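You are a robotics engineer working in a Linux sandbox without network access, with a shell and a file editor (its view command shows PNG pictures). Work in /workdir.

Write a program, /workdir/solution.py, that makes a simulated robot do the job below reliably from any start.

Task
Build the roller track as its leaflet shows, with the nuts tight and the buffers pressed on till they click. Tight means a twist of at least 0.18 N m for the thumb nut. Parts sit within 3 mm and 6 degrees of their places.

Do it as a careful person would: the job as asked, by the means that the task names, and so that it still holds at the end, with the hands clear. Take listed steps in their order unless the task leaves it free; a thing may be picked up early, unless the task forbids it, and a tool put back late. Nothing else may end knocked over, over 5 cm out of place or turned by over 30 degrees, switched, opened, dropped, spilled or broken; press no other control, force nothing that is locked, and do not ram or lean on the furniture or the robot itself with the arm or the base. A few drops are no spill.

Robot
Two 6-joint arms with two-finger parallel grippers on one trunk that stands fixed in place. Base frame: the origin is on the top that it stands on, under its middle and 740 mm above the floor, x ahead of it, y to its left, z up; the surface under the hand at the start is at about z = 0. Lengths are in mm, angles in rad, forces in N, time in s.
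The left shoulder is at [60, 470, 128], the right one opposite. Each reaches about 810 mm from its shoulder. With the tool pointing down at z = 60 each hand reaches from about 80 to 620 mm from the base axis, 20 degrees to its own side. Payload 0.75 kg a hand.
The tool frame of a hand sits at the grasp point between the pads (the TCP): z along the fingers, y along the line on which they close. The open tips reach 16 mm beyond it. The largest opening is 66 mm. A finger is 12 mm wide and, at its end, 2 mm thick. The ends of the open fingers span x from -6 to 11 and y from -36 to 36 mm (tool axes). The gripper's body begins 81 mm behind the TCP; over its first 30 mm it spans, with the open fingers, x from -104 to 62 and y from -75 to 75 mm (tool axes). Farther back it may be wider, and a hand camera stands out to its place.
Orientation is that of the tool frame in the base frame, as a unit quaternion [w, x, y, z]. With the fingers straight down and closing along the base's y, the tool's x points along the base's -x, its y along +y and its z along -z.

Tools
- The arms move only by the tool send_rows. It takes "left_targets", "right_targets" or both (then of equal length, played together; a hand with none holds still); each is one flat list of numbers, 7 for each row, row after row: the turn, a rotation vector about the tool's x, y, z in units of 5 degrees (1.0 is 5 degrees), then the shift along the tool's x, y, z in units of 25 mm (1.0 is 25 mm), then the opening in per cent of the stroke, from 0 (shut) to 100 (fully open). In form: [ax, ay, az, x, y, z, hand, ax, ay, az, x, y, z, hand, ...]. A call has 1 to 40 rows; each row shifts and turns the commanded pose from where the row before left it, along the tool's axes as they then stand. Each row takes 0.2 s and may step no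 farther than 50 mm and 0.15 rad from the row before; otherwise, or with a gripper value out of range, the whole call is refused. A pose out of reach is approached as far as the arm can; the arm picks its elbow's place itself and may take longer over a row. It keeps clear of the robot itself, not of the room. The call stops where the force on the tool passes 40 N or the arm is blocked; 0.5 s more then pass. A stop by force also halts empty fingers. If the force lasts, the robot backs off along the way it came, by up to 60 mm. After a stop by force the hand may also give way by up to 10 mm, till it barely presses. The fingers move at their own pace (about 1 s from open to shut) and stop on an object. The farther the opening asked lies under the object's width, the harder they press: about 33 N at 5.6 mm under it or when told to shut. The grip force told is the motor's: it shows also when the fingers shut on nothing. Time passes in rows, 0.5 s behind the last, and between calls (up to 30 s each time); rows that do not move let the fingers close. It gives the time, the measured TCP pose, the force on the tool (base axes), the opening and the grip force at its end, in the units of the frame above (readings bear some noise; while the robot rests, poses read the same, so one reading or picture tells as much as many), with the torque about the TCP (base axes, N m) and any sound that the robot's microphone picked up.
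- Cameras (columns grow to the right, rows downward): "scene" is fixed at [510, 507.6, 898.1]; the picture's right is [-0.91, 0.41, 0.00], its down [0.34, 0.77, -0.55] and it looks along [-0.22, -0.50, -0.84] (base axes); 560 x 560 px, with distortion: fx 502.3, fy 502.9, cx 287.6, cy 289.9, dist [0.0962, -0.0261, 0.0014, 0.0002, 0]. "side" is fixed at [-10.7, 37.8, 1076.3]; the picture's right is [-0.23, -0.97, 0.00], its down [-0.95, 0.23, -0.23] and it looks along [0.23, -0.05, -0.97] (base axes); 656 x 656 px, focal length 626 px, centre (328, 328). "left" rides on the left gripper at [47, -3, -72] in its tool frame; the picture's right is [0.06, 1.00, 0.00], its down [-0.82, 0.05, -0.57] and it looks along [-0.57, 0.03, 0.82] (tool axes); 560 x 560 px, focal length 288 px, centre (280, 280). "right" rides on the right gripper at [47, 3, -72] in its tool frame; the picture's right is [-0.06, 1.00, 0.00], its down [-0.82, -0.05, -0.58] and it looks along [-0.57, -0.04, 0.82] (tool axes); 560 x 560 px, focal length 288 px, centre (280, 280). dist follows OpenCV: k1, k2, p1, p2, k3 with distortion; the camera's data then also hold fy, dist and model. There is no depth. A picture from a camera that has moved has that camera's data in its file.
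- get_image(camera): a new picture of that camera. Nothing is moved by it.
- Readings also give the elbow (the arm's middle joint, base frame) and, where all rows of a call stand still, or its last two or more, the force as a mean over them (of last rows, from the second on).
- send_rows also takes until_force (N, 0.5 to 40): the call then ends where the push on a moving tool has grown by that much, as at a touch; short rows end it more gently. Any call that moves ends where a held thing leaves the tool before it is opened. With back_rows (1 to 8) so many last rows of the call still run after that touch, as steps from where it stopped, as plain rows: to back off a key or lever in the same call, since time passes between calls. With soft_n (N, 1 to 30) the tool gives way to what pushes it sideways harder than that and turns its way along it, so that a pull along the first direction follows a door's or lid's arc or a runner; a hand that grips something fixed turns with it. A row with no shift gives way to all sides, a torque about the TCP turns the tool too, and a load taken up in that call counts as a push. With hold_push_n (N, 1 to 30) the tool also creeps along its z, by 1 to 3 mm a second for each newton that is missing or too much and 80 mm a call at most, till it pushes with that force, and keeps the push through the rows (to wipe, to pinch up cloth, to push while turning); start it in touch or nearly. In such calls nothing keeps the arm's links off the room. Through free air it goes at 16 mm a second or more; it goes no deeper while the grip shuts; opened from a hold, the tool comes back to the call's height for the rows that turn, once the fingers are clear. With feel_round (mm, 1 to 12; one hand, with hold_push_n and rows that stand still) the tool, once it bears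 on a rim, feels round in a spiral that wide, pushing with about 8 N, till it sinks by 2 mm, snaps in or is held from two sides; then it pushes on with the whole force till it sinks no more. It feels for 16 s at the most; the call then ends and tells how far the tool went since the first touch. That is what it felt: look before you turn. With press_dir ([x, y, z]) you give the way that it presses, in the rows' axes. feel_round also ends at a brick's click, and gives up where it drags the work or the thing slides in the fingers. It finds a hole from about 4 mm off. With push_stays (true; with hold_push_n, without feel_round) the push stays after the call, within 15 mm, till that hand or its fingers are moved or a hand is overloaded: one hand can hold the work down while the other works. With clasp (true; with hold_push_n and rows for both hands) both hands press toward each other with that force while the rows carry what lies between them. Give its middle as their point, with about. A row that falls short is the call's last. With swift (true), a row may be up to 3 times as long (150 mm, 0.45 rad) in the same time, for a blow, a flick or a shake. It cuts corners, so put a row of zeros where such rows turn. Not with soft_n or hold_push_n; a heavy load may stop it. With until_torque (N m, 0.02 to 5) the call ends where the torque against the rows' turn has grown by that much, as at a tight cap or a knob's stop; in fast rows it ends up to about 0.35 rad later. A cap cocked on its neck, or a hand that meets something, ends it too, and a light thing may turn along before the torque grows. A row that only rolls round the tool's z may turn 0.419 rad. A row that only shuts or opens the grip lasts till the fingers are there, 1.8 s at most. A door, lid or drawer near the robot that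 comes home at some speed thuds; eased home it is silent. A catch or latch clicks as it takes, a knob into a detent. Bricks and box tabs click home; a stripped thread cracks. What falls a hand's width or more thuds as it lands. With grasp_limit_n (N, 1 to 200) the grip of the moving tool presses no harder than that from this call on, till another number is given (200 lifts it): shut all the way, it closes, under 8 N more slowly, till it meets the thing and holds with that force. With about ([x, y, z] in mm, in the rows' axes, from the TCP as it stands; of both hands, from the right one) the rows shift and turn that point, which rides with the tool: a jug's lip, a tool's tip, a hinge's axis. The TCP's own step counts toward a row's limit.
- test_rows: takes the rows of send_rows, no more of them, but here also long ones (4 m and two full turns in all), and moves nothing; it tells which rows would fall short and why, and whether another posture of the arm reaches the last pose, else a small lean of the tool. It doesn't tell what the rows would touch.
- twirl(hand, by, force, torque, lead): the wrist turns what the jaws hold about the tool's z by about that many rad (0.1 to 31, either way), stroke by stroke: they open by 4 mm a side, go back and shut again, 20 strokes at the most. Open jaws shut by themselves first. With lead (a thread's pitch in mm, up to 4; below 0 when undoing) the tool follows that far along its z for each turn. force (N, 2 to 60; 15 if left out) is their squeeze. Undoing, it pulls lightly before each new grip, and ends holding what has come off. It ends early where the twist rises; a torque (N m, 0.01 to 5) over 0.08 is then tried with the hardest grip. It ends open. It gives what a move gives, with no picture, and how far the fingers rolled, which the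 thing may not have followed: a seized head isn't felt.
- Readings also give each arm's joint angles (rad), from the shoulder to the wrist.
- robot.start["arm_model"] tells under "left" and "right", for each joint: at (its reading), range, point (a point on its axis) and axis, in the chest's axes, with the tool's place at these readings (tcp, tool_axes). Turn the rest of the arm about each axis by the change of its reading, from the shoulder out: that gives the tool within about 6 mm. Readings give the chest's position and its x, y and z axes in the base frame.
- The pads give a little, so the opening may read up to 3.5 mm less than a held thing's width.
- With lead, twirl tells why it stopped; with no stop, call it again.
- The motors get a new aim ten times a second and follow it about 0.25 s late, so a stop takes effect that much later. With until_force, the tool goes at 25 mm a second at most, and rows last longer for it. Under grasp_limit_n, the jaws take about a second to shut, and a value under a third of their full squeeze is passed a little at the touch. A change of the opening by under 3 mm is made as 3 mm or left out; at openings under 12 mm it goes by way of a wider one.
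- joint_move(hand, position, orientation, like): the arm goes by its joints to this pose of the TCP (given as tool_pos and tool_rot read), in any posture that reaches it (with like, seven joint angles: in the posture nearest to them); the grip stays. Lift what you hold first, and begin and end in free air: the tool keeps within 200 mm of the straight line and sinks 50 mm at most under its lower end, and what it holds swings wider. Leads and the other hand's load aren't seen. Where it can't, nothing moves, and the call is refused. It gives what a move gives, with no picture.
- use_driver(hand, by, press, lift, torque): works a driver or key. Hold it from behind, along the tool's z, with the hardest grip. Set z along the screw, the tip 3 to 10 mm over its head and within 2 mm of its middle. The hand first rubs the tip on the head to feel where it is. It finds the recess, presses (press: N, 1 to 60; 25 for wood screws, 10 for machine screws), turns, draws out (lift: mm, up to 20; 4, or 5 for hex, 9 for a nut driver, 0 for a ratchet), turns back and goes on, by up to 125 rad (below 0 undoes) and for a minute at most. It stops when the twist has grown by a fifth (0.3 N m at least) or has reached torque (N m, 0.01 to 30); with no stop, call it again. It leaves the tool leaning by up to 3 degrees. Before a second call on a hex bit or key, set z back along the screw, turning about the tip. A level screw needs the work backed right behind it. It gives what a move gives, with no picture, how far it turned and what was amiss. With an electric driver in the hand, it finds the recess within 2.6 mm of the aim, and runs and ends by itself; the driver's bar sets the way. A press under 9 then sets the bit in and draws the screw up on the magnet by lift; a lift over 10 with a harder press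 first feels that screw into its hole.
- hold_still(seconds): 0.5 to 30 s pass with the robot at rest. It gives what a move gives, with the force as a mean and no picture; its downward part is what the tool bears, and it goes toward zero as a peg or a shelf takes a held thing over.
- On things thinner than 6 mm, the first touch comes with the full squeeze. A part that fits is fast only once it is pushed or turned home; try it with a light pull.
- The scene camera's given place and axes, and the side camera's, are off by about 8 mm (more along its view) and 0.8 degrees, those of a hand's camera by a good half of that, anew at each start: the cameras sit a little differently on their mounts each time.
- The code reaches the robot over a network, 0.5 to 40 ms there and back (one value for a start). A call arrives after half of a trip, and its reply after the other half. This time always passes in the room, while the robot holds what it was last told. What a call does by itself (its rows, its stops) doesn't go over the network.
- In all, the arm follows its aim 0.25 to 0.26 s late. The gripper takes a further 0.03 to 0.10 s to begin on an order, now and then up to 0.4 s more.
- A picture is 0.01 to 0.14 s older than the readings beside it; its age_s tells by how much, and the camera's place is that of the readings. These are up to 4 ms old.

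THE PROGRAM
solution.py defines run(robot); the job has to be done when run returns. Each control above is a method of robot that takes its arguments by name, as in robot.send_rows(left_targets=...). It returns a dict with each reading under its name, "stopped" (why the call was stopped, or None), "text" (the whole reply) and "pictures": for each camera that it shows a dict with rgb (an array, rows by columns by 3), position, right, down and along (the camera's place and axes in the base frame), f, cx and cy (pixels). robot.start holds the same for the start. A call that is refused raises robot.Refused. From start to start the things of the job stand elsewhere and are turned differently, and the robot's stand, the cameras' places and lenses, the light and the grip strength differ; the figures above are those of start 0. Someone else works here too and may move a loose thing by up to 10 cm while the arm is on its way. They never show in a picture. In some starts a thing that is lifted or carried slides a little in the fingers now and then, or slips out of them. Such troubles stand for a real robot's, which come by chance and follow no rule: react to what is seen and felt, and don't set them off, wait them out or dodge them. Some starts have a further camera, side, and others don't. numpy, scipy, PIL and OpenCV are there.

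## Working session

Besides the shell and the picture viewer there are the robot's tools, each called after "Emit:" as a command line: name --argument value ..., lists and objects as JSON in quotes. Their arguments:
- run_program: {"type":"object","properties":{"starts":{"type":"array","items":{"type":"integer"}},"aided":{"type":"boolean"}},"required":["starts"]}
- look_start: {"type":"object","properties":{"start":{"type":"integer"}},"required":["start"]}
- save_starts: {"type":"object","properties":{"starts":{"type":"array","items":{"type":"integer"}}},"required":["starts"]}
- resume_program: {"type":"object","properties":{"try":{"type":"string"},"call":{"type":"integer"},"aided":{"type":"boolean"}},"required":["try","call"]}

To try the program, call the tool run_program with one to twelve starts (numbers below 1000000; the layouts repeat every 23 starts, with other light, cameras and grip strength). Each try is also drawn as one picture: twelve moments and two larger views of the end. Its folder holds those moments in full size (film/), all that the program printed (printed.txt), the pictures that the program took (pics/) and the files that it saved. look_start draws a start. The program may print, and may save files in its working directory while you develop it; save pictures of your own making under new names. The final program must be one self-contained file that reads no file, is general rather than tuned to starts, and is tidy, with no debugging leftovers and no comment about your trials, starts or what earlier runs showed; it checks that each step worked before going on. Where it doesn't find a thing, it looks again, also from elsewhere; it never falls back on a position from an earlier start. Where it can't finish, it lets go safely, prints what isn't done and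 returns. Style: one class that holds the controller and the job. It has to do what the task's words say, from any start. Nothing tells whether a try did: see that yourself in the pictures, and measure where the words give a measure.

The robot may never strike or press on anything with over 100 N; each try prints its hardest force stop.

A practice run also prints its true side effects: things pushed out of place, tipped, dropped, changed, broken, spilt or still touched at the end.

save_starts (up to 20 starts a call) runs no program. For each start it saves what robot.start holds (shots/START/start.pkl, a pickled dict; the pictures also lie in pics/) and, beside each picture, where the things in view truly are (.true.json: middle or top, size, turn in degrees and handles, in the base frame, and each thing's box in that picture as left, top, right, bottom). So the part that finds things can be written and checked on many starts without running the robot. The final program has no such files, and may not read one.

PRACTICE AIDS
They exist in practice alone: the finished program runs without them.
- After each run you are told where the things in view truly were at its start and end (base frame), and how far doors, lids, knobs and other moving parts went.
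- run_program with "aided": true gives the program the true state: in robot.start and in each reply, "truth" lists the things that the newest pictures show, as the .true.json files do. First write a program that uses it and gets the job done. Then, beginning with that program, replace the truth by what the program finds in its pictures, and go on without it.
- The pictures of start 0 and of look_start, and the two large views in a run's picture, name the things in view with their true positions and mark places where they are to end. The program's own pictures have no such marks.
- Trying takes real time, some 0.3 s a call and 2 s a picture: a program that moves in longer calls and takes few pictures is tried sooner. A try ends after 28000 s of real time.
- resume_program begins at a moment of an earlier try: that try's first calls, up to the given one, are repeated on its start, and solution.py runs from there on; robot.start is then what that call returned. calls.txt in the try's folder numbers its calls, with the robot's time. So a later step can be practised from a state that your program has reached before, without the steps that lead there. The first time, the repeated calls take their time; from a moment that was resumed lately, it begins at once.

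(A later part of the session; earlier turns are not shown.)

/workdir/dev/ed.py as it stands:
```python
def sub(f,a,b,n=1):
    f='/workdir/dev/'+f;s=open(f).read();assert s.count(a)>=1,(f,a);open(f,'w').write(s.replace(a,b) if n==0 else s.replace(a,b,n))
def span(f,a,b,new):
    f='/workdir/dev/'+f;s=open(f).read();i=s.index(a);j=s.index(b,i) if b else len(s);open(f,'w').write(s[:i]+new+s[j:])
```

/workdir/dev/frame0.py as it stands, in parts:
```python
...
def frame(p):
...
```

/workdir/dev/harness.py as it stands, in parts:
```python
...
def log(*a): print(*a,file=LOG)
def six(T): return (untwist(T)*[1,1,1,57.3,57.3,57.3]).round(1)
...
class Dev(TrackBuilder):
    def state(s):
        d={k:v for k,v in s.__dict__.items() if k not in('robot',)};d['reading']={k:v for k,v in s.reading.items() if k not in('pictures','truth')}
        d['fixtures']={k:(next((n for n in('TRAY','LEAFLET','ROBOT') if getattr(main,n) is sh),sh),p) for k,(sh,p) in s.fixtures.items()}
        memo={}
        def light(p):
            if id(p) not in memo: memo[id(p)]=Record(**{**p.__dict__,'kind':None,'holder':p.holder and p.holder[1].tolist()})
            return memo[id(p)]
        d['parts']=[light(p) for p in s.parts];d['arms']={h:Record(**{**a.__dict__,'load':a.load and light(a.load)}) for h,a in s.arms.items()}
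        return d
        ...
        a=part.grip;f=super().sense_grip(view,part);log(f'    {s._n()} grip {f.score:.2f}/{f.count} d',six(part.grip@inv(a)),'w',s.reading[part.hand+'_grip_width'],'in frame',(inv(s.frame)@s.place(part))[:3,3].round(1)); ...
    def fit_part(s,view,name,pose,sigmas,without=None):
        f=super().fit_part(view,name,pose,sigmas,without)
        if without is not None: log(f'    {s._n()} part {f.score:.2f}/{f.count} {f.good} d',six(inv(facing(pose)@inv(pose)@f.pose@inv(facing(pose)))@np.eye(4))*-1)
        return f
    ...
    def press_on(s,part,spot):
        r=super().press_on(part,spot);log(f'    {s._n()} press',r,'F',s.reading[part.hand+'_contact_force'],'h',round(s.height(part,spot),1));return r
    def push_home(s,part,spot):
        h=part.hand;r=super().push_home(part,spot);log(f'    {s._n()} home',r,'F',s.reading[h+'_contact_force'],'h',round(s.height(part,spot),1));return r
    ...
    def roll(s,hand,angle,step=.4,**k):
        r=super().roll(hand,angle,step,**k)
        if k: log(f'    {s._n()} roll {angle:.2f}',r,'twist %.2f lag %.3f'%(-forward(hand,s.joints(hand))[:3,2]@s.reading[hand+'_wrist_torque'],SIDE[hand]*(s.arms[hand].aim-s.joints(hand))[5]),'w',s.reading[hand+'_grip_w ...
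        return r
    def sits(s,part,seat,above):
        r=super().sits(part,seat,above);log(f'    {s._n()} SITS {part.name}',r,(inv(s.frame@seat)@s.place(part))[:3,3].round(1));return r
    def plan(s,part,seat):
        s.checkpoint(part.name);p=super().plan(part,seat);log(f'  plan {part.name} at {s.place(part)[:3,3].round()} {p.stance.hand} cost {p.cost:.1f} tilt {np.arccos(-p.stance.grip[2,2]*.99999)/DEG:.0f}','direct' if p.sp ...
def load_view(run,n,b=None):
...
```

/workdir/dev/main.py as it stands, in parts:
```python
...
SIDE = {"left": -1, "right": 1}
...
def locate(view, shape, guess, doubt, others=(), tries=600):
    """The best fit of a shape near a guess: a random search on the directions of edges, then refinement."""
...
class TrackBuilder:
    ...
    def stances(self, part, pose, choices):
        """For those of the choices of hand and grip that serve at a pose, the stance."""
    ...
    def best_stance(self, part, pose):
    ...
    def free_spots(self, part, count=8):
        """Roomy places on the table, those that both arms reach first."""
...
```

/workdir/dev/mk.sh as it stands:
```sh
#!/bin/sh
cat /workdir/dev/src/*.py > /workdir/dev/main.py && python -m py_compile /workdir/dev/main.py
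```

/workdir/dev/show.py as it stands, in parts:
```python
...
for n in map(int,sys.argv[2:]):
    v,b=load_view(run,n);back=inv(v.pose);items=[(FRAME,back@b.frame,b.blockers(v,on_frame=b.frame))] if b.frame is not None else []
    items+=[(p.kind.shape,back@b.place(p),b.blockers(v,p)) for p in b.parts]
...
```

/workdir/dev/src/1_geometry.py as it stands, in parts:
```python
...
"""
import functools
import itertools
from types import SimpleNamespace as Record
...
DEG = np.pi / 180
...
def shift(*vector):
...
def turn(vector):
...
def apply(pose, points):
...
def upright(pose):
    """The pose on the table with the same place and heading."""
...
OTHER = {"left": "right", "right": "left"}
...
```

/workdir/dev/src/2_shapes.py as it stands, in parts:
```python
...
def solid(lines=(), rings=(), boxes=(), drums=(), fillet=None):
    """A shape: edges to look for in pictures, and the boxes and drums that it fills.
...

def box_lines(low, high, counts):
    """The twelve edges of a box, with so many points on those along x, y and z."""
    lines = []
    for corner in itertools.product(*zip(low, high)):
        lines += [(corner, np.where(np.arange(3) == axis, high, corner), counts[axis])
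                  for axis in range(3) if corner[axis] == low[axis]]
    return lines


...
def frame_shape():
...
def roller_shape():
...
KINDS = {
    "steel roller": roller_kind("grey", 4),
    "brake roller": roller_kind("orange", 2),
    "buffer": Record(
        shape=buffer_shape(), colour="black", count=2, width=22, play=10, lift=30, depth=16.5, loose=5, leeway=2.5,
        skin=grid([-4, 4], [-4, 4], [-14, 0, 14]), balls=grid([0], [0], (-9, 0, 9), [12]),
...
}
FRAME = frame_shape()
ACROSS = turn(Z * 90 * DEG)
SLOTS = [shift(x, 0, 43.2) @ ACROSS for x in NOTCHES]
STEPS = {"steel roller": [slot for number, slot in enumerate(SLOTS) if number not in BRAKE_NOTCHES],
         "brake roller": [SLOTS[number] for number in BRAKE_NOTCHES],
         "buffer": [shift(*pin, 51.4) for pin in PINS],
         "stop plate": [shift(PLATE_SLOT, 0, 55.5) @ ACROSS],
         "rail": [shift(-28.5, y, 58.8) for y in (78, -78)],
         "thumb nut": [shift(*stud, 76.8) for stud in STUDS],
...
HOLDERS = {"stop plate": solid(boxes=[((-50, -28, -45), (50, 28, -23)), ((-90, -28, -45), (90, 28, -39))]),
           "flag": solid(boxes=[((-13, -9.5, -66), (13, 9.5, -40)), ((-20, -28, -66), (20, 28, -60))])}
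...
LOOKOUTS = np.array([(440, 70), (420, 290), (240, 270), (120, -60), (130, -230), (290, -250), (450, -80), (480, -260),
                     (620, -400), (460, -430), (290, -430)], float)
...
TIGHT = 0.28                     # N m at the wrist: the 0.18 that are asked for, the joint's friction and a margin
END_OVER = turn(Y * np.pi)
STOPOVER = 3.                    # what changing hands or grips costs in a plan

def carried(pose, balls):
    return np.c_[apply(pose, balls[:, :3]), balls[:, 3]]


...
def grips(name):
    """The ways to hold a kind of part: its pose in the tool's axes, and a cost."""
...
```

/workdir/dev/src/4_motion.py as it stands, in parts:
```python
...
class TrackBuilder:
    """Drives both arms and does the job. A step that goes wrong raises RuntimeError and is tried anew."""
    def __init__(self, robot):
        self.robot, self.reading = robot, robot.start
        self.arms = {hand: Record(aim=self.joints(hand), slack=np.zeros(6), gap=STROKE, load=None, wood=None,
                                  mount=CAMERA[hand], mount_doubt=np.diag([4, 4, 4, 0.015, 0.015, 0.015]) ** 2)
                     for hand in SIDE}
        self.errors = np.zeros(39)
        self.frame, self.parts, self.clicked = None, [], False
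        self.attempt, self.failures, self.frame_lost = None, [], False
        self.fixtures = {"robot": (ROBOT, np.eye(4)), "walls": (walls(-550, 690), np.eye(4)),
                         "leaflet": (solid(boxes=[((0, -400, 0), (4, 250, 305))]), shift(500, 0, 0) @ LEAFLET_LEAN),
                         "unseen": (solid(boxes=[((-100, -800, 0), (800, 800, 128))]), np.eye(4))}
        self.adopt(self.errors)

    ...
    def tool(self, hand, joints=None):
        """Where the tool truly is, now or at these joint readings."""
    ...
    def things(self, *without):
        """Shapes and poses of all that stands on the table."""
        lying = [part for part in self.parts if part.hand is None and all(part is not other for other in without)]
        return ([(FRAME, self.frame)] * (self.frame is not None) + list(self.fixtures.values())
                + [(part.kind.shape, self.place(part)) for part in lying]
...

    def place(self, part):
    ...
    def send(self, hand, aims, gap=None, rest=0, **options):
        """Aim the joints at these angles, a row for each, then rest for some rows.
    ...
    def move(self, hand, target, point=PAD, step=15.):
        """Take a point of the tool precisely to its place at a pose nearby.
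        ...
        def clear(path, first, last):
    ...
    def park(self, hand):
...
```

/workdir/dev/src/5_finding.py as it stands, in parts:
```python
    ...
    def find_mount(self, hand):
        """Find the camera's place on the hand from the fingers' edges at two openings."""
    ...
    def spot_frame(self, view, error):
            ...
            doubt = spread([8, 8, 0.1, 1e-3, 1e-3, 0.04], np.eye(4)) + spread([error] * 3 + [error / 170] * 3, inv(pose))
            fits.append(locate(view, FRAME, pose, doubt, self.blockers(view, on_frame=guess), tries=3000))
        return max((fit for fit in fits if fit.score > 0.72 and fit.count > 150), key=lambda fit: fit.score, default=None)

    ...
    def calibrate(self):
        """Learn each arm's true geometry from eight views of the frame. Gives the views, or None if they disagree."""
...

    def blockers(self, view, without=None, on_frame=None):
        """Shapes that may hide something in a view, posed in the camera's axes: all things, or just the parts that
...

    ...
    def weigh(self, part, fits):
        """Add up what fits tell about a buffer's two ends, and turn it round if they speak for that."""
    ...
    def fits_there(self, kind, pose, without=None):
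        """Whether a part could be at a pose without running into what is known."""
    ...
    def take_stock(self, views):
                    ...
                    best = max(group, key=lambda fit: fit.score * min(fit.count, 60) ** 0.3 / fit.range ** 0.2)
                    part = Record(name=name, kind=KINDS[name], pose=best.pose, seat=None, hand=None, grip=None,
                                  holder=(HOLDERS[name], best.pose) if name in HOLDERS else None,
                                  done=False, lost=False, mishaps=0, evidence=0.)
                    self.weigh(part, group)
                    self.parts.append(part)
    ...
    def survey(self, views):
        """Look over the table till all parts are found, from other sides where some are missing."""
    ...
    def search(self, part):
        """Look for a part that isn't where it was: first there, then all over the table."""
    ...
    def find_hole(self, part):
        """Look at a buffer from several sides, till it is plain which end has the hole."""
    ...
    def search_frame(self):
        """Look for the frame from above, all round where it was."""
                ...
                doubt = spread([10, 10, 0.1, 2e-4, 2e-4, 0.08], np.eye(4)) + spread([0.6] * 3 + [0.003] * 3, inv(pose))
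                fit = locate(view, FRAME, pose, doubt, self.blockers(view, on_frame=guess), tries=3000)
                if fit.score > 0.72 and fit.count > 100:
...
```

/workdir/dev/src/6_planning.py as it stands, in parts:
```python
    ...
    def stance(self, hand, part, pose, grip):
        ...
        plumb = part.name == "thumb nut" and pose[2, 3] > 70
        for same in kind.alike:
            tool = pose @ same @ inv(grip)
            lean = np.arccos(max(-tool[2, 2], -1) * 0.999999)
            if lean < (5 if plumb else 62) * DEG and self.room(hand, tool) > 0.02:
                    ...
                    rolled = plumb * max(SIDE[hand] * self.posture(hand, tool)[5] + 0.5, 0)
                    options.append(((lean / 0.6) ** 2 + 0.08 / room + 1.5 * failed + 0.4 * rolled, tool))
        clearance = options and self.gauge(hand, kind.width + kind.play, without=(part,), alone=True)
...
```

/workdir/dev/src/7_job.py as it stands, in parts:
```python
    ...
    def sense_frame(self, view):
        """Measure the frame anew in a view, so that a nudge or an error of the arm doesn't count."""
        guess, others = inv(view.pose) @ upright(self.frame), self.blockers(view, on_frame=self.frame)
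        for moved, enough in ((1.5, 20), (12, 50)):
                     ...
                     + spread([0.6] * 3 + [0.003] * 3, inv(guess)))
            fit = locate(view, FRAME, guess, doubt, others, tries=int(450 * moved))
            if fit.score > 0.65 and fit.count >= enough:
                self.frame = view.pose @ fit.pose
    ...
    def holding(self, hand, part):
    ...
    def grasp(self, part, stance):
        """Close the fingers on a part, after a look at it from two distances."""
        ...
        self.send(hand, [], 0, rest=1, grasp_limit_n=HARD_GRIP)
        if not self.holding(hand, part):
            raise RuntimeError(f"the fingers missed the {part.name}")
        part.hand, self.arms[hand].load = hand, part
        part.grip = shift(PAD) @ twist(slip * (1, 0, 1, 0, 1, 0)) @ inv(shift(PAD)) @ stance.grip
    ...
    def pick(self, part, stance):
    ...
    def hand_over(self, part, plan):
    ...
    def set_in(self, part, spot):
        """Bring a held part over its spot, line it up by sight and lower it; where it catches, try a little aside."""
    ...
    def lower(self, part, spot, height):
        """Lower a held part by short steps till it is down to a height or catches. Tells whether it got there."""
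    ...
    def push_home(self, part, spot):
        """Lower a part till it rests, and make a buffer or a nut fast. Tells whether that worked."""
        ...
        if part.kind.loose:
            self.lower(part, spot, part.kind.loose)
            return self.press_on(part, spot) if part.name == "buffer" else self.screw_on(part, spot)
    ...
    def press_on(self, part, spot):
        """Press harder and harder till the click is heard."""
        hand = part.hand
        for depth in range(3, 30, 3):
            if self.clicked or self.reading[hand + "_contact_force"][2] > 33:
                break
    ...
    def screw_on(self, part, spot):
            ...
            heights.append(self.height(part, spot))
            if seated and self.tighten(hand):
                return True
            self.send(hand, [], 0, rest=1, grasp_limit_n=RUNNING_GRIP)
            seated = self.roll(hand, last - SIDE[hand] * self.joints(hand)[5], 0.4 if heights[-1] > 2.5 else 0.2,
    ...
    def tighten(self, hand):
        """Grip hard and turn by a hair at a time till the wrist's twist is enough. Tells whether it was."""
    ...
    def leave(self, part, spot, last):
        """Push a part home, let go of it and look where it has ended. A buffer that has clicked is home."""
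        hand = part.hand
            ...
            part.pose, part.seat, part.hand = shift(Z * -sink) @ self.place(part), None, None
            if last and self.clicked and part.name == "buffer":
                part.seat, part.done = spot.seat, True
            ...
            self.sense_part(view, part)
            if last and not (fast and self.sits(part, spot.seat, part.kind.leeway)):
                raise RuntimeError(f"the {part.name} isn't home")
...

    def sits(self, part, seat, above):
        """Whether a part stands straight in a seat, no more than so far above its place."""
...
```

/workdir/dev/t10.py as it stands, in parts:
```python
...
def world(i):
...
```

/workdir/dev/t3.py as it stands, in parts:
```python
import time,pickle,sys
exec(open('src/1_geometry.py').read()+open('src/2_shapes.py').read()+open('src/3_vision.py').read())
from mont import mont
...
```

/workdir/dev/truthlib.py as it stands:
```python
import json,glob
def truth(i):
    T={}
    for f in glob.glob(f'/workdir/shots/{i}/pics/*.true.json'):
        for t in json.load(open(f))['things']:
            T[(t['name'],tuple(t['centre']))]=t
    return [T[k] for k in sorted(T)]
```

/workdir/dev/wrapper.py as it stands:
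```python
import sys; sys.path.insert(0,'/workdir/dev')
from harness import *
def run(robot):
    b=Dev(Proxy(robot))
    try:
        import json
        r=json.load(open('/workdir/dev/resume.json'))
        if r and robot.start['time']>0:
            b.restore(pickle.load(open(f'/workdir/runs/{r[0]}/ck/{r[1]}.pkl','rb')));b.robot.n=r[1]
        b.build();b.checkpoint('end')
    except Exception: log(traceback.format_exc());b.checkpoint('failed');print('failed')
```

View /tmp/a.png

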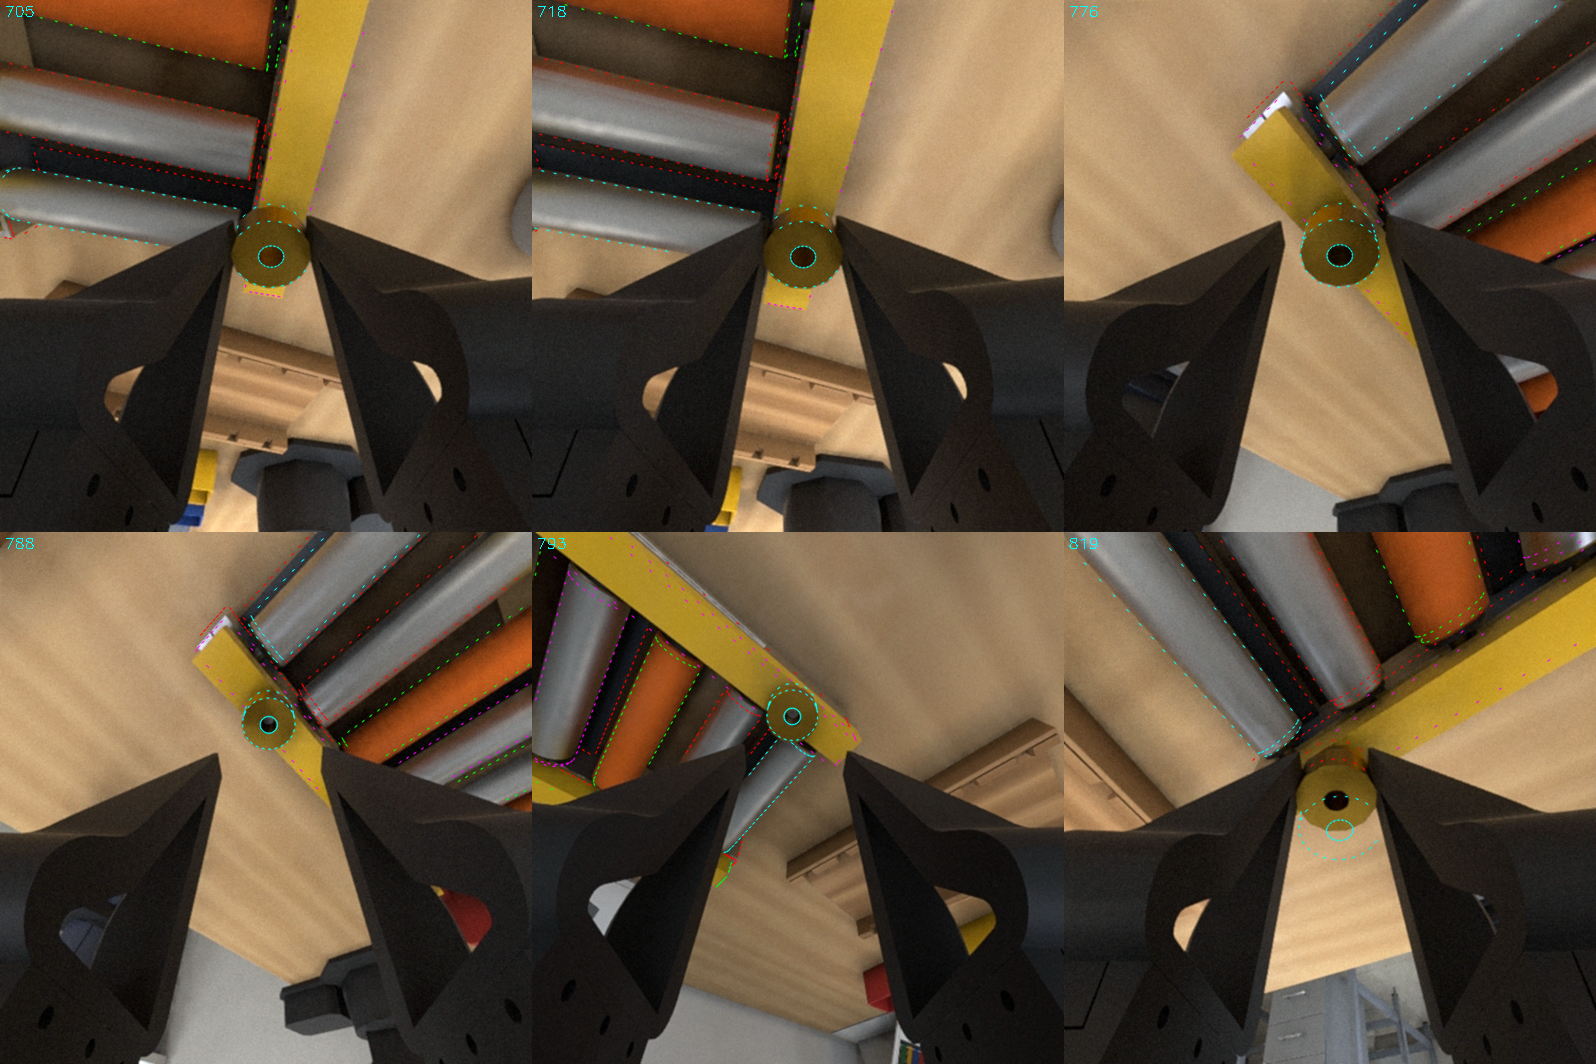

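```bash
cd /workdir/dev; python - <<'E'
from ed import *
s='src/2_shapes.py'
sub(s,'''def box_lines(''','''def joined(pieces):
    """One shape made of posed shapes that are turned by right angles only."""
    drums = [(int(abs(pose[:3, axis]).argmax()), apply(pose, middle), *rest)
             for shape, pose in pieces for axis, middle, *rest in shape.drums]
    whole = solid(boxes=np.vstack([apply(pose, shape.boxes) for shape, pose in pieces]), drums=drums)
    whole.points = np.vstack([apply(pose, shape.points) for shape, pose in pieces])
    whole.ways = np.vstack([shape.ways @ pose[:3, :3].T for shape, pose in pieces])
    return whole


def box_lines(''')
sub(s,'FRAME = frame_shape()\n','FRAME = frame_shape()\nROLLER_SIDES = solid(drums=[(*drum[:4], drum[4] // 2) for drum in roller_shape().drums])\n')
f='src/5_finding.py'
span(f,'    def blockers(','    def fit_part','''    def assembly(self):
        """The frame with what is fitted to it, as one shape. A roller's ends tell nothing, as it slides lengthwise."""
        return joined([(FRAME, np.eye(4))] + [(ROLLER_SIDES if "roller" in part.name else part.kind.shape, part.seat)
                                              for part in self.parts if part.done])

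    def blockers(self, view, without=None, loose=False):
        """Shapes that may hide something in a view, posed in the camera's axes: all, or all but the assembly."""
        things = [(part.kind.shape, self.place(part)) for part in self.parts
                  if part is not without and not part.lost and not (loose and part.done)]
        if not loose:
            things += [(FRAME, self.frame)] + [part.holder for part in self.parts if part.holder]
        return [(shape, inv(view.pose) @ pose) for shape, pose in things]

''')
sub(f,'fits.append(locate(view, FRAME, pose, doubt, self.blockers(view, on_frame=guess), tries=3000))','fits.append(locate(view, FRAME, pose, doubt, tries=3000))')
sub(f,'fit = locate(view, FRAME, pose, doubt, self.blockers(view, on_frame=guess), tries=3000)','fit = locate(view, self.assembly(), pose, doubt, self.blockers(view, loose=True), tries=3000)')
span(f,'                    part = Record(name=name','                    self.weigh(part, group)','''                    part = new_part(name, best.pose)
''')
sub(s,'''def carried(''','''def new_part(name, pose):
    """A part lies at a pose, or in a seat of the frame, or is in a hand with a grip, or is lost."""
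    return Record(name=name, kind=KINDS[name], pose=pose, seat=None, hand=None, grip=None, lost=False, done=False,
                  holder=(HOLDERS[name], pose) if name in HOLDERS else None, mishaps=0, evidence=0.)


def carried(''')
sub('src/4_motion.py','lying = [part for part in self.parts if part.hand is None and all(part is not other for other in without)]','''lying = [part for part in self.parts
                 if part.hand is None and not part.lost and all(part is not other for other in without)]''')
j='src/7_job.py'
sub(j,'guess, others = inv(view.pose) @ upright(self.frame), self.blockers(view, on_frame=self.frame)','guess, others = inv(view.pose) @ upright(self.frame), self.blockers(view, loose=True)')
sub(j,'fit = locate(view, FRAME, guess, doubt, others, tries=int(450 * moved))','fit = locate(view, self.assembly(), guess, doubt, others, tries=int(450 * moved))')
sub(j,'''        if not self.holding(hand, part):
            raise RuntimeError(f"the fingers missed''','''        if not self.holding(hand, part):
            self.send(hand, [], kind.width + kind.play, rest=1)
            raise RuntimeError(f"the fingers missed''')
sub(j,'self.lower(part, spot, part.kind.loose)','self.lower(part, spot, part.kind.loose - 0.5)')
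sub(j,'''            if seated and self.tighten(hand):
                return True
''','''            if seated and heights[-1] < 2.5 and self.tighten(hand):
                return True
            if len(heights) > 25 / (last - first) and heights[-1] > kind.loose - 1:
                break
''')
sub(j,'''        hand = part.hand
        try:
            fast = self.push_home(part, spot)''','''        hand, fast = part.hand, False
        try:
            fast = self.push_home(part, spot)''')
sub(j,'''look where it has ended. A buffer that has clicked is home."""''','''look where it has ended. One that clicked or is tight is home."""''')
sub(j,'''            if last and self.clicked and part.name == "buffer":''','''            if last and part.kind.loose and (fast or self.clicked and part.name == "buffer"):''')
span(j,'    def sits(self',None,'''    def sits(self, part, seat, above, aside):
        """Whether a part stands straight in a seat, no more than so far above its place and beside it."""
        miss, pose = (inv(self.frame @ seat) @ self.place(part)), self.place(part)
        tilt = abs(pose[2, 0]) if "roller" in part.name else norm(miss[2, :2])
        return norm(miss[:2, 3]) < aside and -aside < miss[2, 3] < above and tilt < 2 * aside * DEG

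    # ---- the steps

    def recover(self, part):
        """After a mishap, see what the hands still hold and get the empty ones clear."""
        if self.attempt:
            self.failures.append(self.attempt)
        part.mishaps, self.attempt = part.mishaps + 1, None
        if part.hand and not self.holding(part.hand, part):
            self.arms[part.hand].load = None
            part.pose, part.seat, part.hand, part.lost = self.place(part), None, None, True
        for hand, arm in self.arms.items():
            if arm.load is None and self.tool(hand)[2, 3] < 130:
                with contextlib.suppress(*self.mishaps):
                    self.move(hand, self.tool(hand) @ shift(Z * -35), step=10)

    def advance(self, part, seat):
        """Bring a part to its seat, or to a stop on the way there."""
        kind = part.kind
        if self.frame_lost:
            self.search_frame()
        if part.lost:
            self.search(part)
        if part.hand is None and (self.sits(part, seat, kind.depth, 6) if kind.loose
                                  else part.mishaps % 3 and self.sits(part, seat, kind.depth - 1, kind.leeway)):
            stance = self.best_stance(part, self.place(part))
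            self.park(OTHER[stance.hand])
            self.grasp(part, stance)
            return self.leave(part, Record(seat=seat), True)
        if part.name == "buffer" and part.hand is None:
            self.find_hole(part)
        plan, self.clicked = self.plan(part, seat), False
        if part.hand is None:
            self.pick(part, plan.stance)
        if plan.spot.air:
            return self.hand_over(part, plan)
        self.set_in(part, plan.spot)
        return self.leave(part, plan.spot, plan.spot.seat is seat)

    def choose(self, name, seat):
        """The part for a seat: one that is in a hand, lost or at the seat already, or else the nearest."""
        def rank(part):
            away = norm((self.place(part) - self.frame @ seat)[:, 3])
            return part.hand is None, not part.lost, away > 30, part.mishaps // 2, away

        if all(part.done for part in self.parts if part.name == name):
            self.parts.append(new_part(name, shift(*LOOKOUTS.mean(0), 0)))
            self.parts[-1].lost, self.parts[-1].holder = True, None
        return min((part for part in self.parts if part.name == name and not part.done), key=rank)

    def mount(self, name, seat):
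        """Fill a seat with a part of this name, trying anew after each mishap."""
        for _ in range(14):
            part = self.choose(name, seat)
            try:
                self.advance(part, seat)
                self.attempt = None
            except self.mishaps as mishap:
                print(f"trying again: {mishap}")
                self.recover(part)
            if part.done:
                return
        raise RuntimeError(f"a {name} couldn't be fitted")

    def prepare(self):
        for hand in ("right", "left"):
            self.park(hand)
            self.find_mount(hand)
        views = self.calibrate() or self.calibrate()
        if views is None:
            raise RuntimeError("the arms can't be calibrated")
        self.survey(views)

    def put_aside(self, part):
        """Lay a held part down on a free patch of the table."""
        for point, angle in itertools.product(self.free_spots(part), range(0, 360, 45)):
            lying, height = (part.kind.falls + part.kind.rests)[0][:2]
            spot = Record(seat=None, pose=shift(point + Z * height) @ turn(Z * angle * DEG) @ lying)
            if part.hand and self.fits_there(part.kind, spot.pose) and self.stance(part.hand, part, spot.pose, part.grip):
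                with contextlib.suppress(*self.mishaps):
                    self.set_in(part, spot)
                    self.leave(part, spot, False)

    def finish(self):
        """Let go of everything, raise the hands and tell what is left to do."""
        for hand, arm in self.arms.items():
            if arm.load:
                self.put_aside(arm.load)
            with contextlib.suppress(*self.mishaps):
                self.park(hand)
        for name, kind in KINDS.items():
            missing = kind.count - sum(part.done for part in self.parts if part.name == name)
            if missing:
                print(f"not done: {missing} x {name}")

    def build(self):
        try:
            if not self.parts:
                self.prepare()
            for name, seats in STEPS.items():
                for seat in sorted(seats, key=lambda seat: (self.frame @ seat)[1, 3]):
                    if not any(part.done and np.allclose(part.seat, seat) for part in self.parts):
                        self.mount(name, seat)
        except (LookupError, *self.mishaps) as trouble:
            print(f"giving up: {trouble}")
        self.finish()
''')
sub(j,'self.sits(part, spot.seat, part.kind.leeway)','self.sits(part, spot.seat, part.kind.leeway, part.kind.leeway)')
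sub('src/4_motion.py','        self.errors = np.zeros(39)\n','        self.errors, self.mishaps = np.zeros(39), (RuntimeError, robot.Refused)\n')
sub('src/1_geometry.py','import functools\n','import contextlib\nimport functools\n')
h='harness.py'
sub(h,"if k not in('robot',)}","if k not in('robot','mishaps')}")
sub(h,'''    def sits(s,part,seat,above):
        r=super().sits(part,seat,above);log(''','''    def finish(s):
        log('FINISH',traceback.format_exc() if sys.exc_info()[0] else '',[p.name for p in s.parts if not p.done]);super().finish()
    def sits(s,part,seat,above,aside):
        r=super().sits(part,seat,above,aside)
        if r or norm((s.frame@seat-s.place(part))[:3,3])<40: log(''')
sub(h,"+'_contact_force'],'h',round(s.height(part,spot),1));return r\n    def roll_room","+'_contact_force'],'h',round(s.height(part,spot),1));return r\n    def roll_room")
sub(h,'''(inv(s.frame@seat)@s.place(part))[:3,3].round(1));return r''','''(inv(s.frame@seat)@s.place(part))[:3,3].round(1))
        return r''')
sub(h,"[s.place(p)[2,3].round(1) for","[round(float(s.place(p)[2,3]),1) for")
sub('show.py','[(FRAME,back@b.frame,b.blockers(v,on_frame=b.frame))]','[(FRAME,back@b.frame,[x for x in b.blockers(v) if x[0] is not FRAME])]')
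E
sh mk.sh; export OMP_NUM_THREADS=1; cat > t22.py <<'E'
from harness import *
import sys
run=sys.argv[1]
for n in map(int,sys.argv[2:]):
    v,b=load_view(run,n);a=b.frame;t=time.time()
    try: f=TrackBuilder.sense_frame(b,v)
    except RuntimeError as e: print(n,e);continue
    tr=[x for x in v.truth if 'frame' in x['name']][0]
    print(n,f'{f.score:.2f}/{f.count}',six(inv(a)@b.frame),b.frame[:3,3].round(1),round(np.arctan2(b.frame[1,0],b.frame[0,0])/DEG,1),tr['centre'],tr['yaw'],'%.1fs'%(time.time()-t))
E
python t22.py 020_start7 705 709 718 725 732 776 788 793 796 819 823; python t22.py 017_start7 410 413 417 419 426 460 462 472 474 481 496 498 508 521 528 548 550 560;cat t10.py
```

```text
705 0.78/129 [ 0.3  0.8  0.3 -0.1 -0.1 -0.3] [293.3 -76.1   0.3] -88.0 [293.0, -76.0, 38.0] -88.0 0.1s
709 0.83/122 [ 0.3 -0.9 -0.1 -0.3  0.  -0.1] [293.1 -76.1  -0.1] -87.9 [293.0, -76.0, 38.0] -88.0 0.1s
718 0.82/112 [ 0.5 -0.3 -0.1 -0.1 -0.1 -0.3] [293.2 -76.3   0.5] -88.2 [293.0, -76.0, 38.0] -88.0 0.1s
725 0.71/110 [0.5 0.2 0.6 0.2 0.2 0.1] [293.6 -75.7   0.2] -87.9 [293.0, -76.0, 38.0] -88.0 0.1s
732 0.78/125 [ 1.2 -1.2  0.7  0.1  0.1  0.7] [292.3 -76.4   0.3] -87.3 [292.0, -77.0, 38.0] -87.0 0.1s
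776 0.77/94 [ 1.3 -1.1  0.9  0.1  0.1  0.9] [292.4 -76.5   0.5] -87.1 [292.0, -77.0, 38.0] -87.0 0.1s
788 0.72/160 [ 1.7 -2.1  0.8  0.   0.1  0.6] [291.4 -76.9   0.3] -87.4 [292.0, -77.0, 38.0] -87.0 0.1s
793 0.73/186 [ 0.7 -4.3  0.1 -0.3 -0.  -0.4] [292.2 -76.7  -0.6] -87.3 [292.0, -77.0, 38.0] -87.0 0.2s
796 0.75/145 [ 1.  -4.3 -0.2 -0.2  0.  -0.5] [292.2 -77.1  -0.9] -87.3 [292.0, -77.0, 38.0] -87.0 0.1s
819 0.83/124 [ 0.9 -4.7  0.8 -0.2 -0.  -0.5] [291.8 -77.    0.1] -87.3 [292.0, -77.0, 38.0] -87.0 0.1s
823 0.74/158 [ 0.2 -0.1  0.  -0.   0.  -0.1] [291.7 -77.    0.1] -87.5 [292.0, -77.0, 38.0] -87.0 0.1s
410 0.78/70 [ 0.4 -0.4  0.1 -0.  -0.1 -0.1] [292.5 -76.1   0.2] -88.2 [293.0, -76.0, 38.0] -88.0 0.1s
413 0.81/66 [-0.5  0.2 -0.1  0.  -0.  -0.2] [292.8 -75.9  -0. ] -88.3 [293.0, -76.0, 38.0] -88.0 0.1s
417 0.84/61 [-0.6 -0.6 -0.1 -0.  -0.  -0.5] [292.7 -75.8   0. ] -88.1 [293.0, -76.0, 38.0] -88.0 0.1s
419 0.83/55 [-0.6  0.1  0.1  0.  -0.  -0.6] [293.3 -75.9   0. ] -88.2 [293.0, -76.0, 38.0] -88.0 0.1s
426 0.85/114 [-0.6 -0.5  0.1  0.1 -0.  -0.5] [292.7 -75.9   0.1] -88.1 [293.0, -76.0, 38.0] -88.0 0.1s
460 0.80/126 [ 0.6  0.9 -0.5  0.1  0.1  0.2] [293.2 -76.   -0.1] -88.1 [293.0, -76.0, 38.0] -88.0 0.1s
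462 0.77/115 [ 3.4  0.  -0.3  0.   0.  -0.1] [293.2 -76.1  -0.3] -88.1 [293.0, -76.0, 38.0] -88.0 0.1s
472 0.67/102 [ 2.5  0.4 -0.5  0.1  0.4  0.2] [292.6 -75.7   0.1] -87.7 [293.0, -76.0, 38.0] -88.0 0.1s
474 0.78/99 [ 0.8  0.4 -0.7  0.   0.3  0.1] [292.9 -75.8  -0.3] -87.9 [293.0, -76.0, 38.0] -88.0 0.1s
481 0.75/186 [ 0.8  0.7 -0.2  0.1  0.1  0.1] [293.2 -76.1  -0. ] -88.0 [293.0, -76.0, 38.0] -88.0 0.1s
496 0.83/87 [ 2.5  0.3 -1.1  0.   0.1 -0.2] [292.7 -76.1  -0.2] -88.1 [293.0, -76.0, 38.0] -88.0 0.1s
498 0.83/97 [ 0.   0.4 -0.5  0.   0.1  0.1] [292.3 -76.   -0.2] -88.1 [293.0, -76.0, 38.0] -88.0 0.1s
508 0.83/84 [ 0.   0.1 -0.5 -0.   0.1  0.1] [292.4 -76.1  -0.3] -88.1 [293.0, -76.0, 38.0] -88.0 0.1s
521 0.85/79 [-0.   0.4 -0.4  0.  -0.   0.1] [292.4 -76.1  -0.4] -88.1 [293.0, -76.0, 38.0] -88.0 0.1s
528 0.79/232 [ 0.   0.1 -0.1 -0.1  0.1  0. ] [292.5 -76.1  -0.3] -88.1 [293.0, -76.0, 38.0] -88.0 0.2s
548 0.80/68 [-0.7 -0.1 -0.7  0.2 -0.   0.1] [292.2 -75.5  -0.4] -88.0 [293.0, -76.0, 38.0] -88.0 0.1s
550 0.80/69 [ 0.2 -0.7 -0.3  0.   0.1 -0.1] [291.7 -75.6  -0.4] -88.0 [293.0, -76.0, 38.0] -88.0 0.1s
560 0.82/55 [ 0.   0.  -0.6  0.   0.1 -0.2] [292.2 -75.5  -0.5] -88.1 [293.0, -76.0, 38.0] -88.0 0.1s
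from harness import *
from truthlib import truth
WALL=dict(zip(range(23),[-605,-670,-640,-700,-650,-640,-690,-640,-630,-630,-588,-615,-565,-625,-680,-750,-615,-790,-560,-660,-660,-670,-655]))
class Fake:
    class Refused(Exception): pass
    def __init__(s): s.start=pickle.load(open('/workdir/shots/1/start.pkl','rb'))
def world(i):
    b=Dev(Proxy(Fake()));del b.fixtures['unseen'];b.fixtures['walls']=walls(WALL[i],720),np.eye(4)
    for t in truth(i):
        c=np.array(t['centre'],float);yaw=t.get('yaw',t.get('turn',0))*DEG;n=t['name']
        if n=='track frame': b.frame=shift(c[0],c[1],0)@turn(Z*yaw);continue
        n={'guide rail':'rail','route flag':'flag','rubber buffer':'buffer'}.get(n,n)
        P=shift(c)@turn(Z*(yaw+(90*DEG if 'roller' in n or n=='buffer' else 0)))@KINDS[n].rests[0][0]
        b.parts.append(Record(name=n,kind=KINDS[n],pose=P,seat=None,hand=None,grip=None,holder=(HOLDERS[n],P) if n in HOLDERS else None,done=False))
    R=[p.pose for p in b.parts if 'roller' in p.name];b.fixtures['tray']=TRAY,shift(*np.mean(R,0)[:2,3],0)@facing(upright(R[0]))
    rails=[p.pose for p in b.parts if p.name=='rail'];xm=max(apply(r,[[136,0,0],[-136,0,0]])[:,0].max() for r in rails)
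    b.fixtures['leaflet']=LEAFLET,shift(max(xm+36,510),-60,0)@LEAFLET_LEAN
    return b
if __name__=='__main__':
  for i in map(int,sys.argv[1:]):
    b=world(i);t0=time.time();out=[]
    for name,seats in STEPS.items():
        seats=sorted(seats,key=lambda s:(b.frame@s)[1,3])
        for seat in seats:
            c=[p for p in b.parts if p.name==name and not p.done]
            if not c: continue
            p=min(c,key=lambda p:p.pose[0,3]);txt=''
            for k in range(3):
                try: pl=b.plan(p,seat)
                except RuntimeError as e: txt+='NONE';break
                txt+=f'{pl.stance.hand[0]}{pl.cost:.1f}'+('^' if pl.spot.air else '')
                if pl.spot.air: p.hand=pl.taker.hand;p.grip=pl.taker.grip
                else: p.hand=None;p.seat=pl.spot.seat;p.pose=b.spot_pose(pl.spot)
                if pl.spot.seat is seat: break
            p.hand=None;p.seat=seat;p.done=True;out.append(name[:2]+':'+txt)
    print(i,' '.join(out),round(time.time()-t0),flush=True)
```

```bash
cd /workdir/dev; python - <<'E'
from ed import *
sub('src/7_job.py','if fit.score > 0.65 and fit.count >= enough','if fit.score > 0.61 and fit.count >= enough')
sub('t10.py',"b.parts.append(Record(name=n,kind=KINDS[n],pose=P,seat=None,hand=None,grip=None,holder=(HOLDERS[n],P) if n in HOLDERS else None,done=False))","b.parts.append(new_part(n,P))")
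sub('t10.py',"            if not c: continue\n","            if not c: c=[new_part(name,first[name])];b.parts+=c\n")
sub('t10.py',"t0=time.time();out=[]","t0=time.time();out=[];first={p.name:p.pose for p in b.parts}")
sub('t10.py',"except RuntimeError as e: txt+='NONE';break","except RuntimeError as e:\n                    ch={(h,k):g for h in SIDE for k,(g,_) in enumerate(grips(name))};txt+=f'NONE(s{len(b.stances(p,b.place(p),ch))},e{len(b.stances(p,b.frame@seat,ch))})@{b.place(p)[:2,3].round()}>{(b.frame@seat)[:2,3].round()}';break")
E
sh mk.sh; export OMP_NUM_THREADS=1; (python t10.py 0 1 2 3 4 5 6 7 8 9 10 11 > /tmp/p1.txt 2>&1 &); python t10.py 12 13 14 15 16 17 18 19 20 21 22 > /tmp/p2.txt 2>&1; sleep 20; cat /tmp/p1.txt /tmp/p2.txt | sed 's/ st:[lr][0-2]\.[0-9] / /g; s/ st:[lr][0-2]\.[0-9] / /g; s/ br:[lr][0-2]\.[0-9] / /g; s/ br:[lr][0-2]\.[0-9] / /g'
```

```text
0 st:l1.1 br:l5.2r1.2 bu:r4.6 bu:r9.1r5.0 ra:r1.7 ra:r2.2 th:r1.0 th:r1.0 th:r5.1l1.0 th:r5.2l1.1 fl:r0.3 54
1 st:l1.1 br:l5.0r1.0 bu:r4.6 bu:r9.8r5.7 ra:r1.2 ra:r2.3 th:r6.2r1.1 th:r1.2 th:r1.3 th:r1.3 fl:r0.3 40
2 st:l1.2 br:l5.0r1.0 bu:l11.3r5.1 bu:r8.0 ra:r1.2 ra:r1.6 th:r0.9 th:r0.9 th:r1.3 th:r5.4l1.1 fl:r0.3 46
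3 st:l1.1 br:l5.1r1.0 bu:r7.9 bu:r4.7 ra:NONE(s0,e32)@[414. -77.]>[370. -32.] ra:r1.6 th:r0.9 th:r1.0 th:r5.2l1.0 th:r5.2l1.1 fl:r0.4 41
4 st:l1.1 br:l4.3 bu:r9.1r5.1 bu:r9.9r5.2 ra:NONE(s0,e34)@[402. -19.]>[198.  13.] ra:r1.6 th:r0.9 th:r0.9 th:r5.2l1.0 th:r5.1l0.9 fl:r0.3 65
5 st:l1.1 bu:r8.8l4.7 bu:r4.7 ra:r1.6 ra:l2.2 th:r6.8r1.3 th:r1.0 th:r1.0 th:r5.9l1.5 fl:r4.0 46
6 st:l1.3 br:l5.0r1.0 bu:r4.7 bu:r8.1 ra:r3.4 ra:r1.4 th:r6.3r0.9 th:r1.2 th:r5.2l1.0 th:r1.7 fl:r0.3 35
7 st:l1.0 br:l5.2r1.0 bu:r4.5 bu:r8.7 ra:r1.4 ra:r1.9 th:r0.9 th:r0.9 th:r1.2 th:r5.2l1.0 fl:r0.3 36
8 st:l1.0 br:l5.3r1.0 bu:r9.3 bu:r9.9r5.7 ra:r1.5 ra:r1.5 th:r0.9 th:r0.9 th:l1.4 th:r1.2 fl:r0.4 38
9 st:l1.1 br:l5.0r1.0 bu:r4.7 bu:r8.2 ra:r1.2 ra:r1.2 th:r1.6 th:r0.9 th:r5.9l1.3 th:r5.8l1.3 fl:r0.3 32
12 st:l1.1 bu:r17.4l8.4 bu:r8.9l4.7 st:r7.4^l0.8 ra:r1.2 ra:r1.2 th:r1.0 th:r1.0 th:r5.2l1.0 th:r1.1 fl:r1.3 54
13 st:l1.2 br:l5.6r1.0 bu:r10.9r4.9 bu:r4.5 ra:r1.2 ra:r1.2 th:r0.9 th:r1.0 th:r5.5r1.0 th:r6.6l2.1 fl:r0.3 39
14 st:l1.1 br:l5.1r1.1 bu:l9.1r4.8 bu:NONE(s0,e41)@[ 525. -286.]>[ 231. -161.] ra:r1.7 ra:r1.3 th:r6.1r0.9 th:r1.0 th:r5.2l0.9 th:r5.2l1.0 fl:r0.3 48
15 st:l1.1 br:l5.6r1.0 bu:r6.0 bu:r5.2 ra:r1.1 ra:r1.1 th:r5.8r1.0 th:r0.9 th:r1.8 th:r1.0 fl:r0.3 26
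16 st:l1.0 br:l5.0r1.0 bu:r5.6 bu:r20.3r8.5 ra:r1.2 ra:r1.1 th:r1.0 th:r5.5r1.0 th:r5.2l1.0 th:r1.2 fl:r0.3 47
17 st:l1.1 br:l5.7r1.0 bu:r9.6r5.2 bu:r13.5r6.6 ra:r1.1 ra:r1.2 th:r0.9 th:r1.0 th:r1.1 th:r1.8 fl:r0.3 40
18 st:l1.1 br:l5.2r1.0 bu:r11.3r5.4 bu:r8.3 ra:r1.2 ra:l2.9 th:r1.1 th:r1.1 th:r5.4l1.1 th:r2.2 fl:r0.3 36
19 st:l1.1 br:l5.5r1.1 bu:r13.2r5.9 bu:r10.8r5.9 ra:r1.7 ra:r1.8 th:r0.9 th:r1.0 th:r5.1l1.0 th:r5.2l1.1 fl:r0.3 61
20 st:l1.1 br:l5.1r1.0 bu:r4.8 bu:r8.0 ra:r1.2 ra:r1.6 th:r0.9 th:r1.0 th:r1.1 th:r5.3l1.1 fl:r0.3 34
21 st:l1.1 br:l5.1r1.1 bu:r4.9 bu:r4.6 ra:l1.7 ra:l2.3 th:r0.9 th:r0.9 th:r5.2l1.1 th:r5.1l1.0 fl:r0.3 37
22 st:l1.1 br:l5.1r1.0 bu:r6.2 bu:r4.6 ra:NONE(s0,e28)@[415. -20.]>[375. -44.] ra:r1.7 th:r0.9 th:r0.9 th:r5.3l1.1 th:r1.5 fl:r0.3 33
```

```bash
cd /workdir/dev; tail -2 /tmp/p1.txt; python - <<'E'
import cv2,numpy as np,glob
ims=[]
for i in (14,16,12,11):
    f=sorted(glob.glob(f'/workdir/shots/{i}/pics/*scene.png'))[0];im=cv2.imread(f);im=cv2.resize(im[60:500,40:560],None,fx=1.4,fy=1.4);cv2.putText(im,str(i),(5,20),0,.7,(255,255,0),2);ims.append(im)
cv2.imwrite('/tmp/a.png',np.vstack([np.hstack(ims[:2]),np.hstack(ims[2:])]))
E
```

```text
9 st:l1.2 st:l1.1 st:l0.9 st:l1.1 br:l5.0r1.0 br:l0.9 bu:r4.7 bu:r8.2 st:r0.4 ra:r1.2 ra:r1.2 th:r1.6 th:r0.9 th:r5.9l1.3 th:r5.8l1.3 fl:r0.3 32
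10 st:l1.3 st:l1.1 st:l0.9 st:l1.1 br:l1.6 br:l0.9 bu:r4.5 bu:r9.5r4.7 st:r0.4 ra:l1.1 ra:l2.3 th:r5.4r1.0 th:r1.1 th:r5.2l1.1 th:r5.1l1.0 fl:r0.4 54
```

View /tmp/a.png

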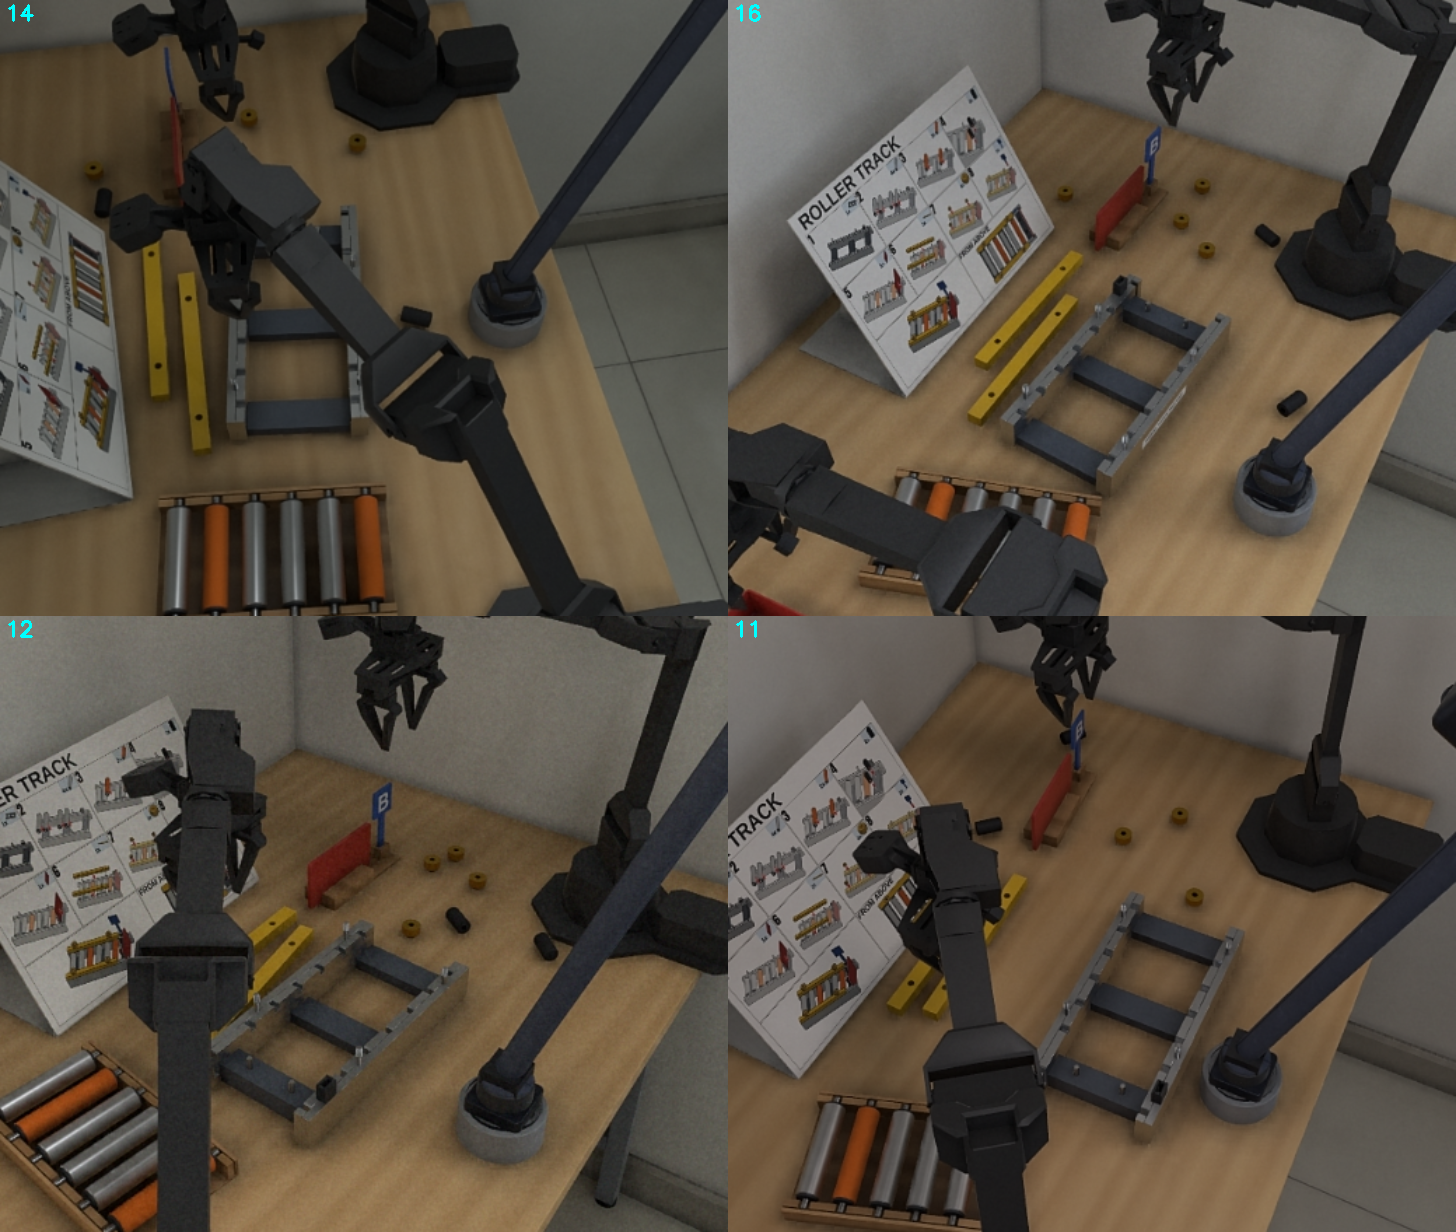

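```bash
cd /workdir/dev; tail -1 /tmp/p1.txt; python - <<'E'
from ed import *
p='src/6_planning.py'
sub(p,'''        for same in kind.alike:
            tool = pose @ same @ inv(grip)
''','''        cants = RAIL_CANTS if part.name == "rail" and part.hand is None and pose[2, 3] < 20 else (0,)
        for same, cant in itertools.product(kind.alike, cants):
            tool = pose @ turn(X * cant * DEG) @ same @ inv(grip)
''')
sub(p,'options.append(((lean / 0.6) ** 2 + 0.08 / room + 1.5 * failed + 0.4 * rolled, tool))','options.append(((lean / 0.6) ** 2 + 0.08 / room + 1.5 * failed + 0.4 * rolled + abs(cant) / 12, tool))')
sub('src/2_shapes.py','END_OVER = ','RAIL_CANTS = (0, 8, -8, 15, -15)       # degrees by which the fingers may roll a rail that lies close to something\nEND_OVER = ')
E
sh mk.sh; export OMP_NUM_THREADS=1; cat > t23.py <<'E'
from t10 import *
for i in (3,4,22):
    b=world(i);p=min((p for p in b.parts if p.name=='rail'),key=lambda p:p.pose[0,3])
    pl=b.plan(p,STEPS['rail'][0]);print(i,pl.cost,(inv(p.pose)@pl.stance.tool)[:3,2])
E
python t23.py; cp wrapper.py ../solution.py; echo '[]' > resume.json; tail -1 /tmp/p1.txt
```

```text
11 st:l2.3 st:l1.5 st:l1.0 st:l1.1 br:l1.6 br:l0.9 bu:r9.3l5.2 bu:NONE(s0,e45)@[ 516. -270.]>[192.  87.] st:r7.3^l0.8 ra:r1.2 ra:r1.6 th:r1.1 th:r0.9 th:NONE(s0,e2)@[ 621. -255.]>[238.  19.] th:NONE(s0,e2)@[ 621. -255.]>[82. 19.] fl:r9.1^l1.0 35
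3 2.504513762350233 [-0.   -0.14 -0.99]
4 2.7301396127495496 [-0.17 -0.14 -0.98]
22 5.5810920598365925 [-0.34 -0.24 -0.91]
11 st:l2.3 st:l1.5 st:l1.0 st:l1.1 br:l1.6 br:l0.9 bu:r9.3l5.2 bu:NONE(s0,e45)@[ 516. -270.]>[192.  87.] st:r7.3^l0.8 ra:r1.2 ra:r1.6 th:r1.1 th:r0.9 th:NONE(s0,e2)@[ 621. -255.]>[238.  19.] th:NONE(s0,e2)@[ 621. -255.]>[82. 19.] fl:r9.1^l1.0 35
```

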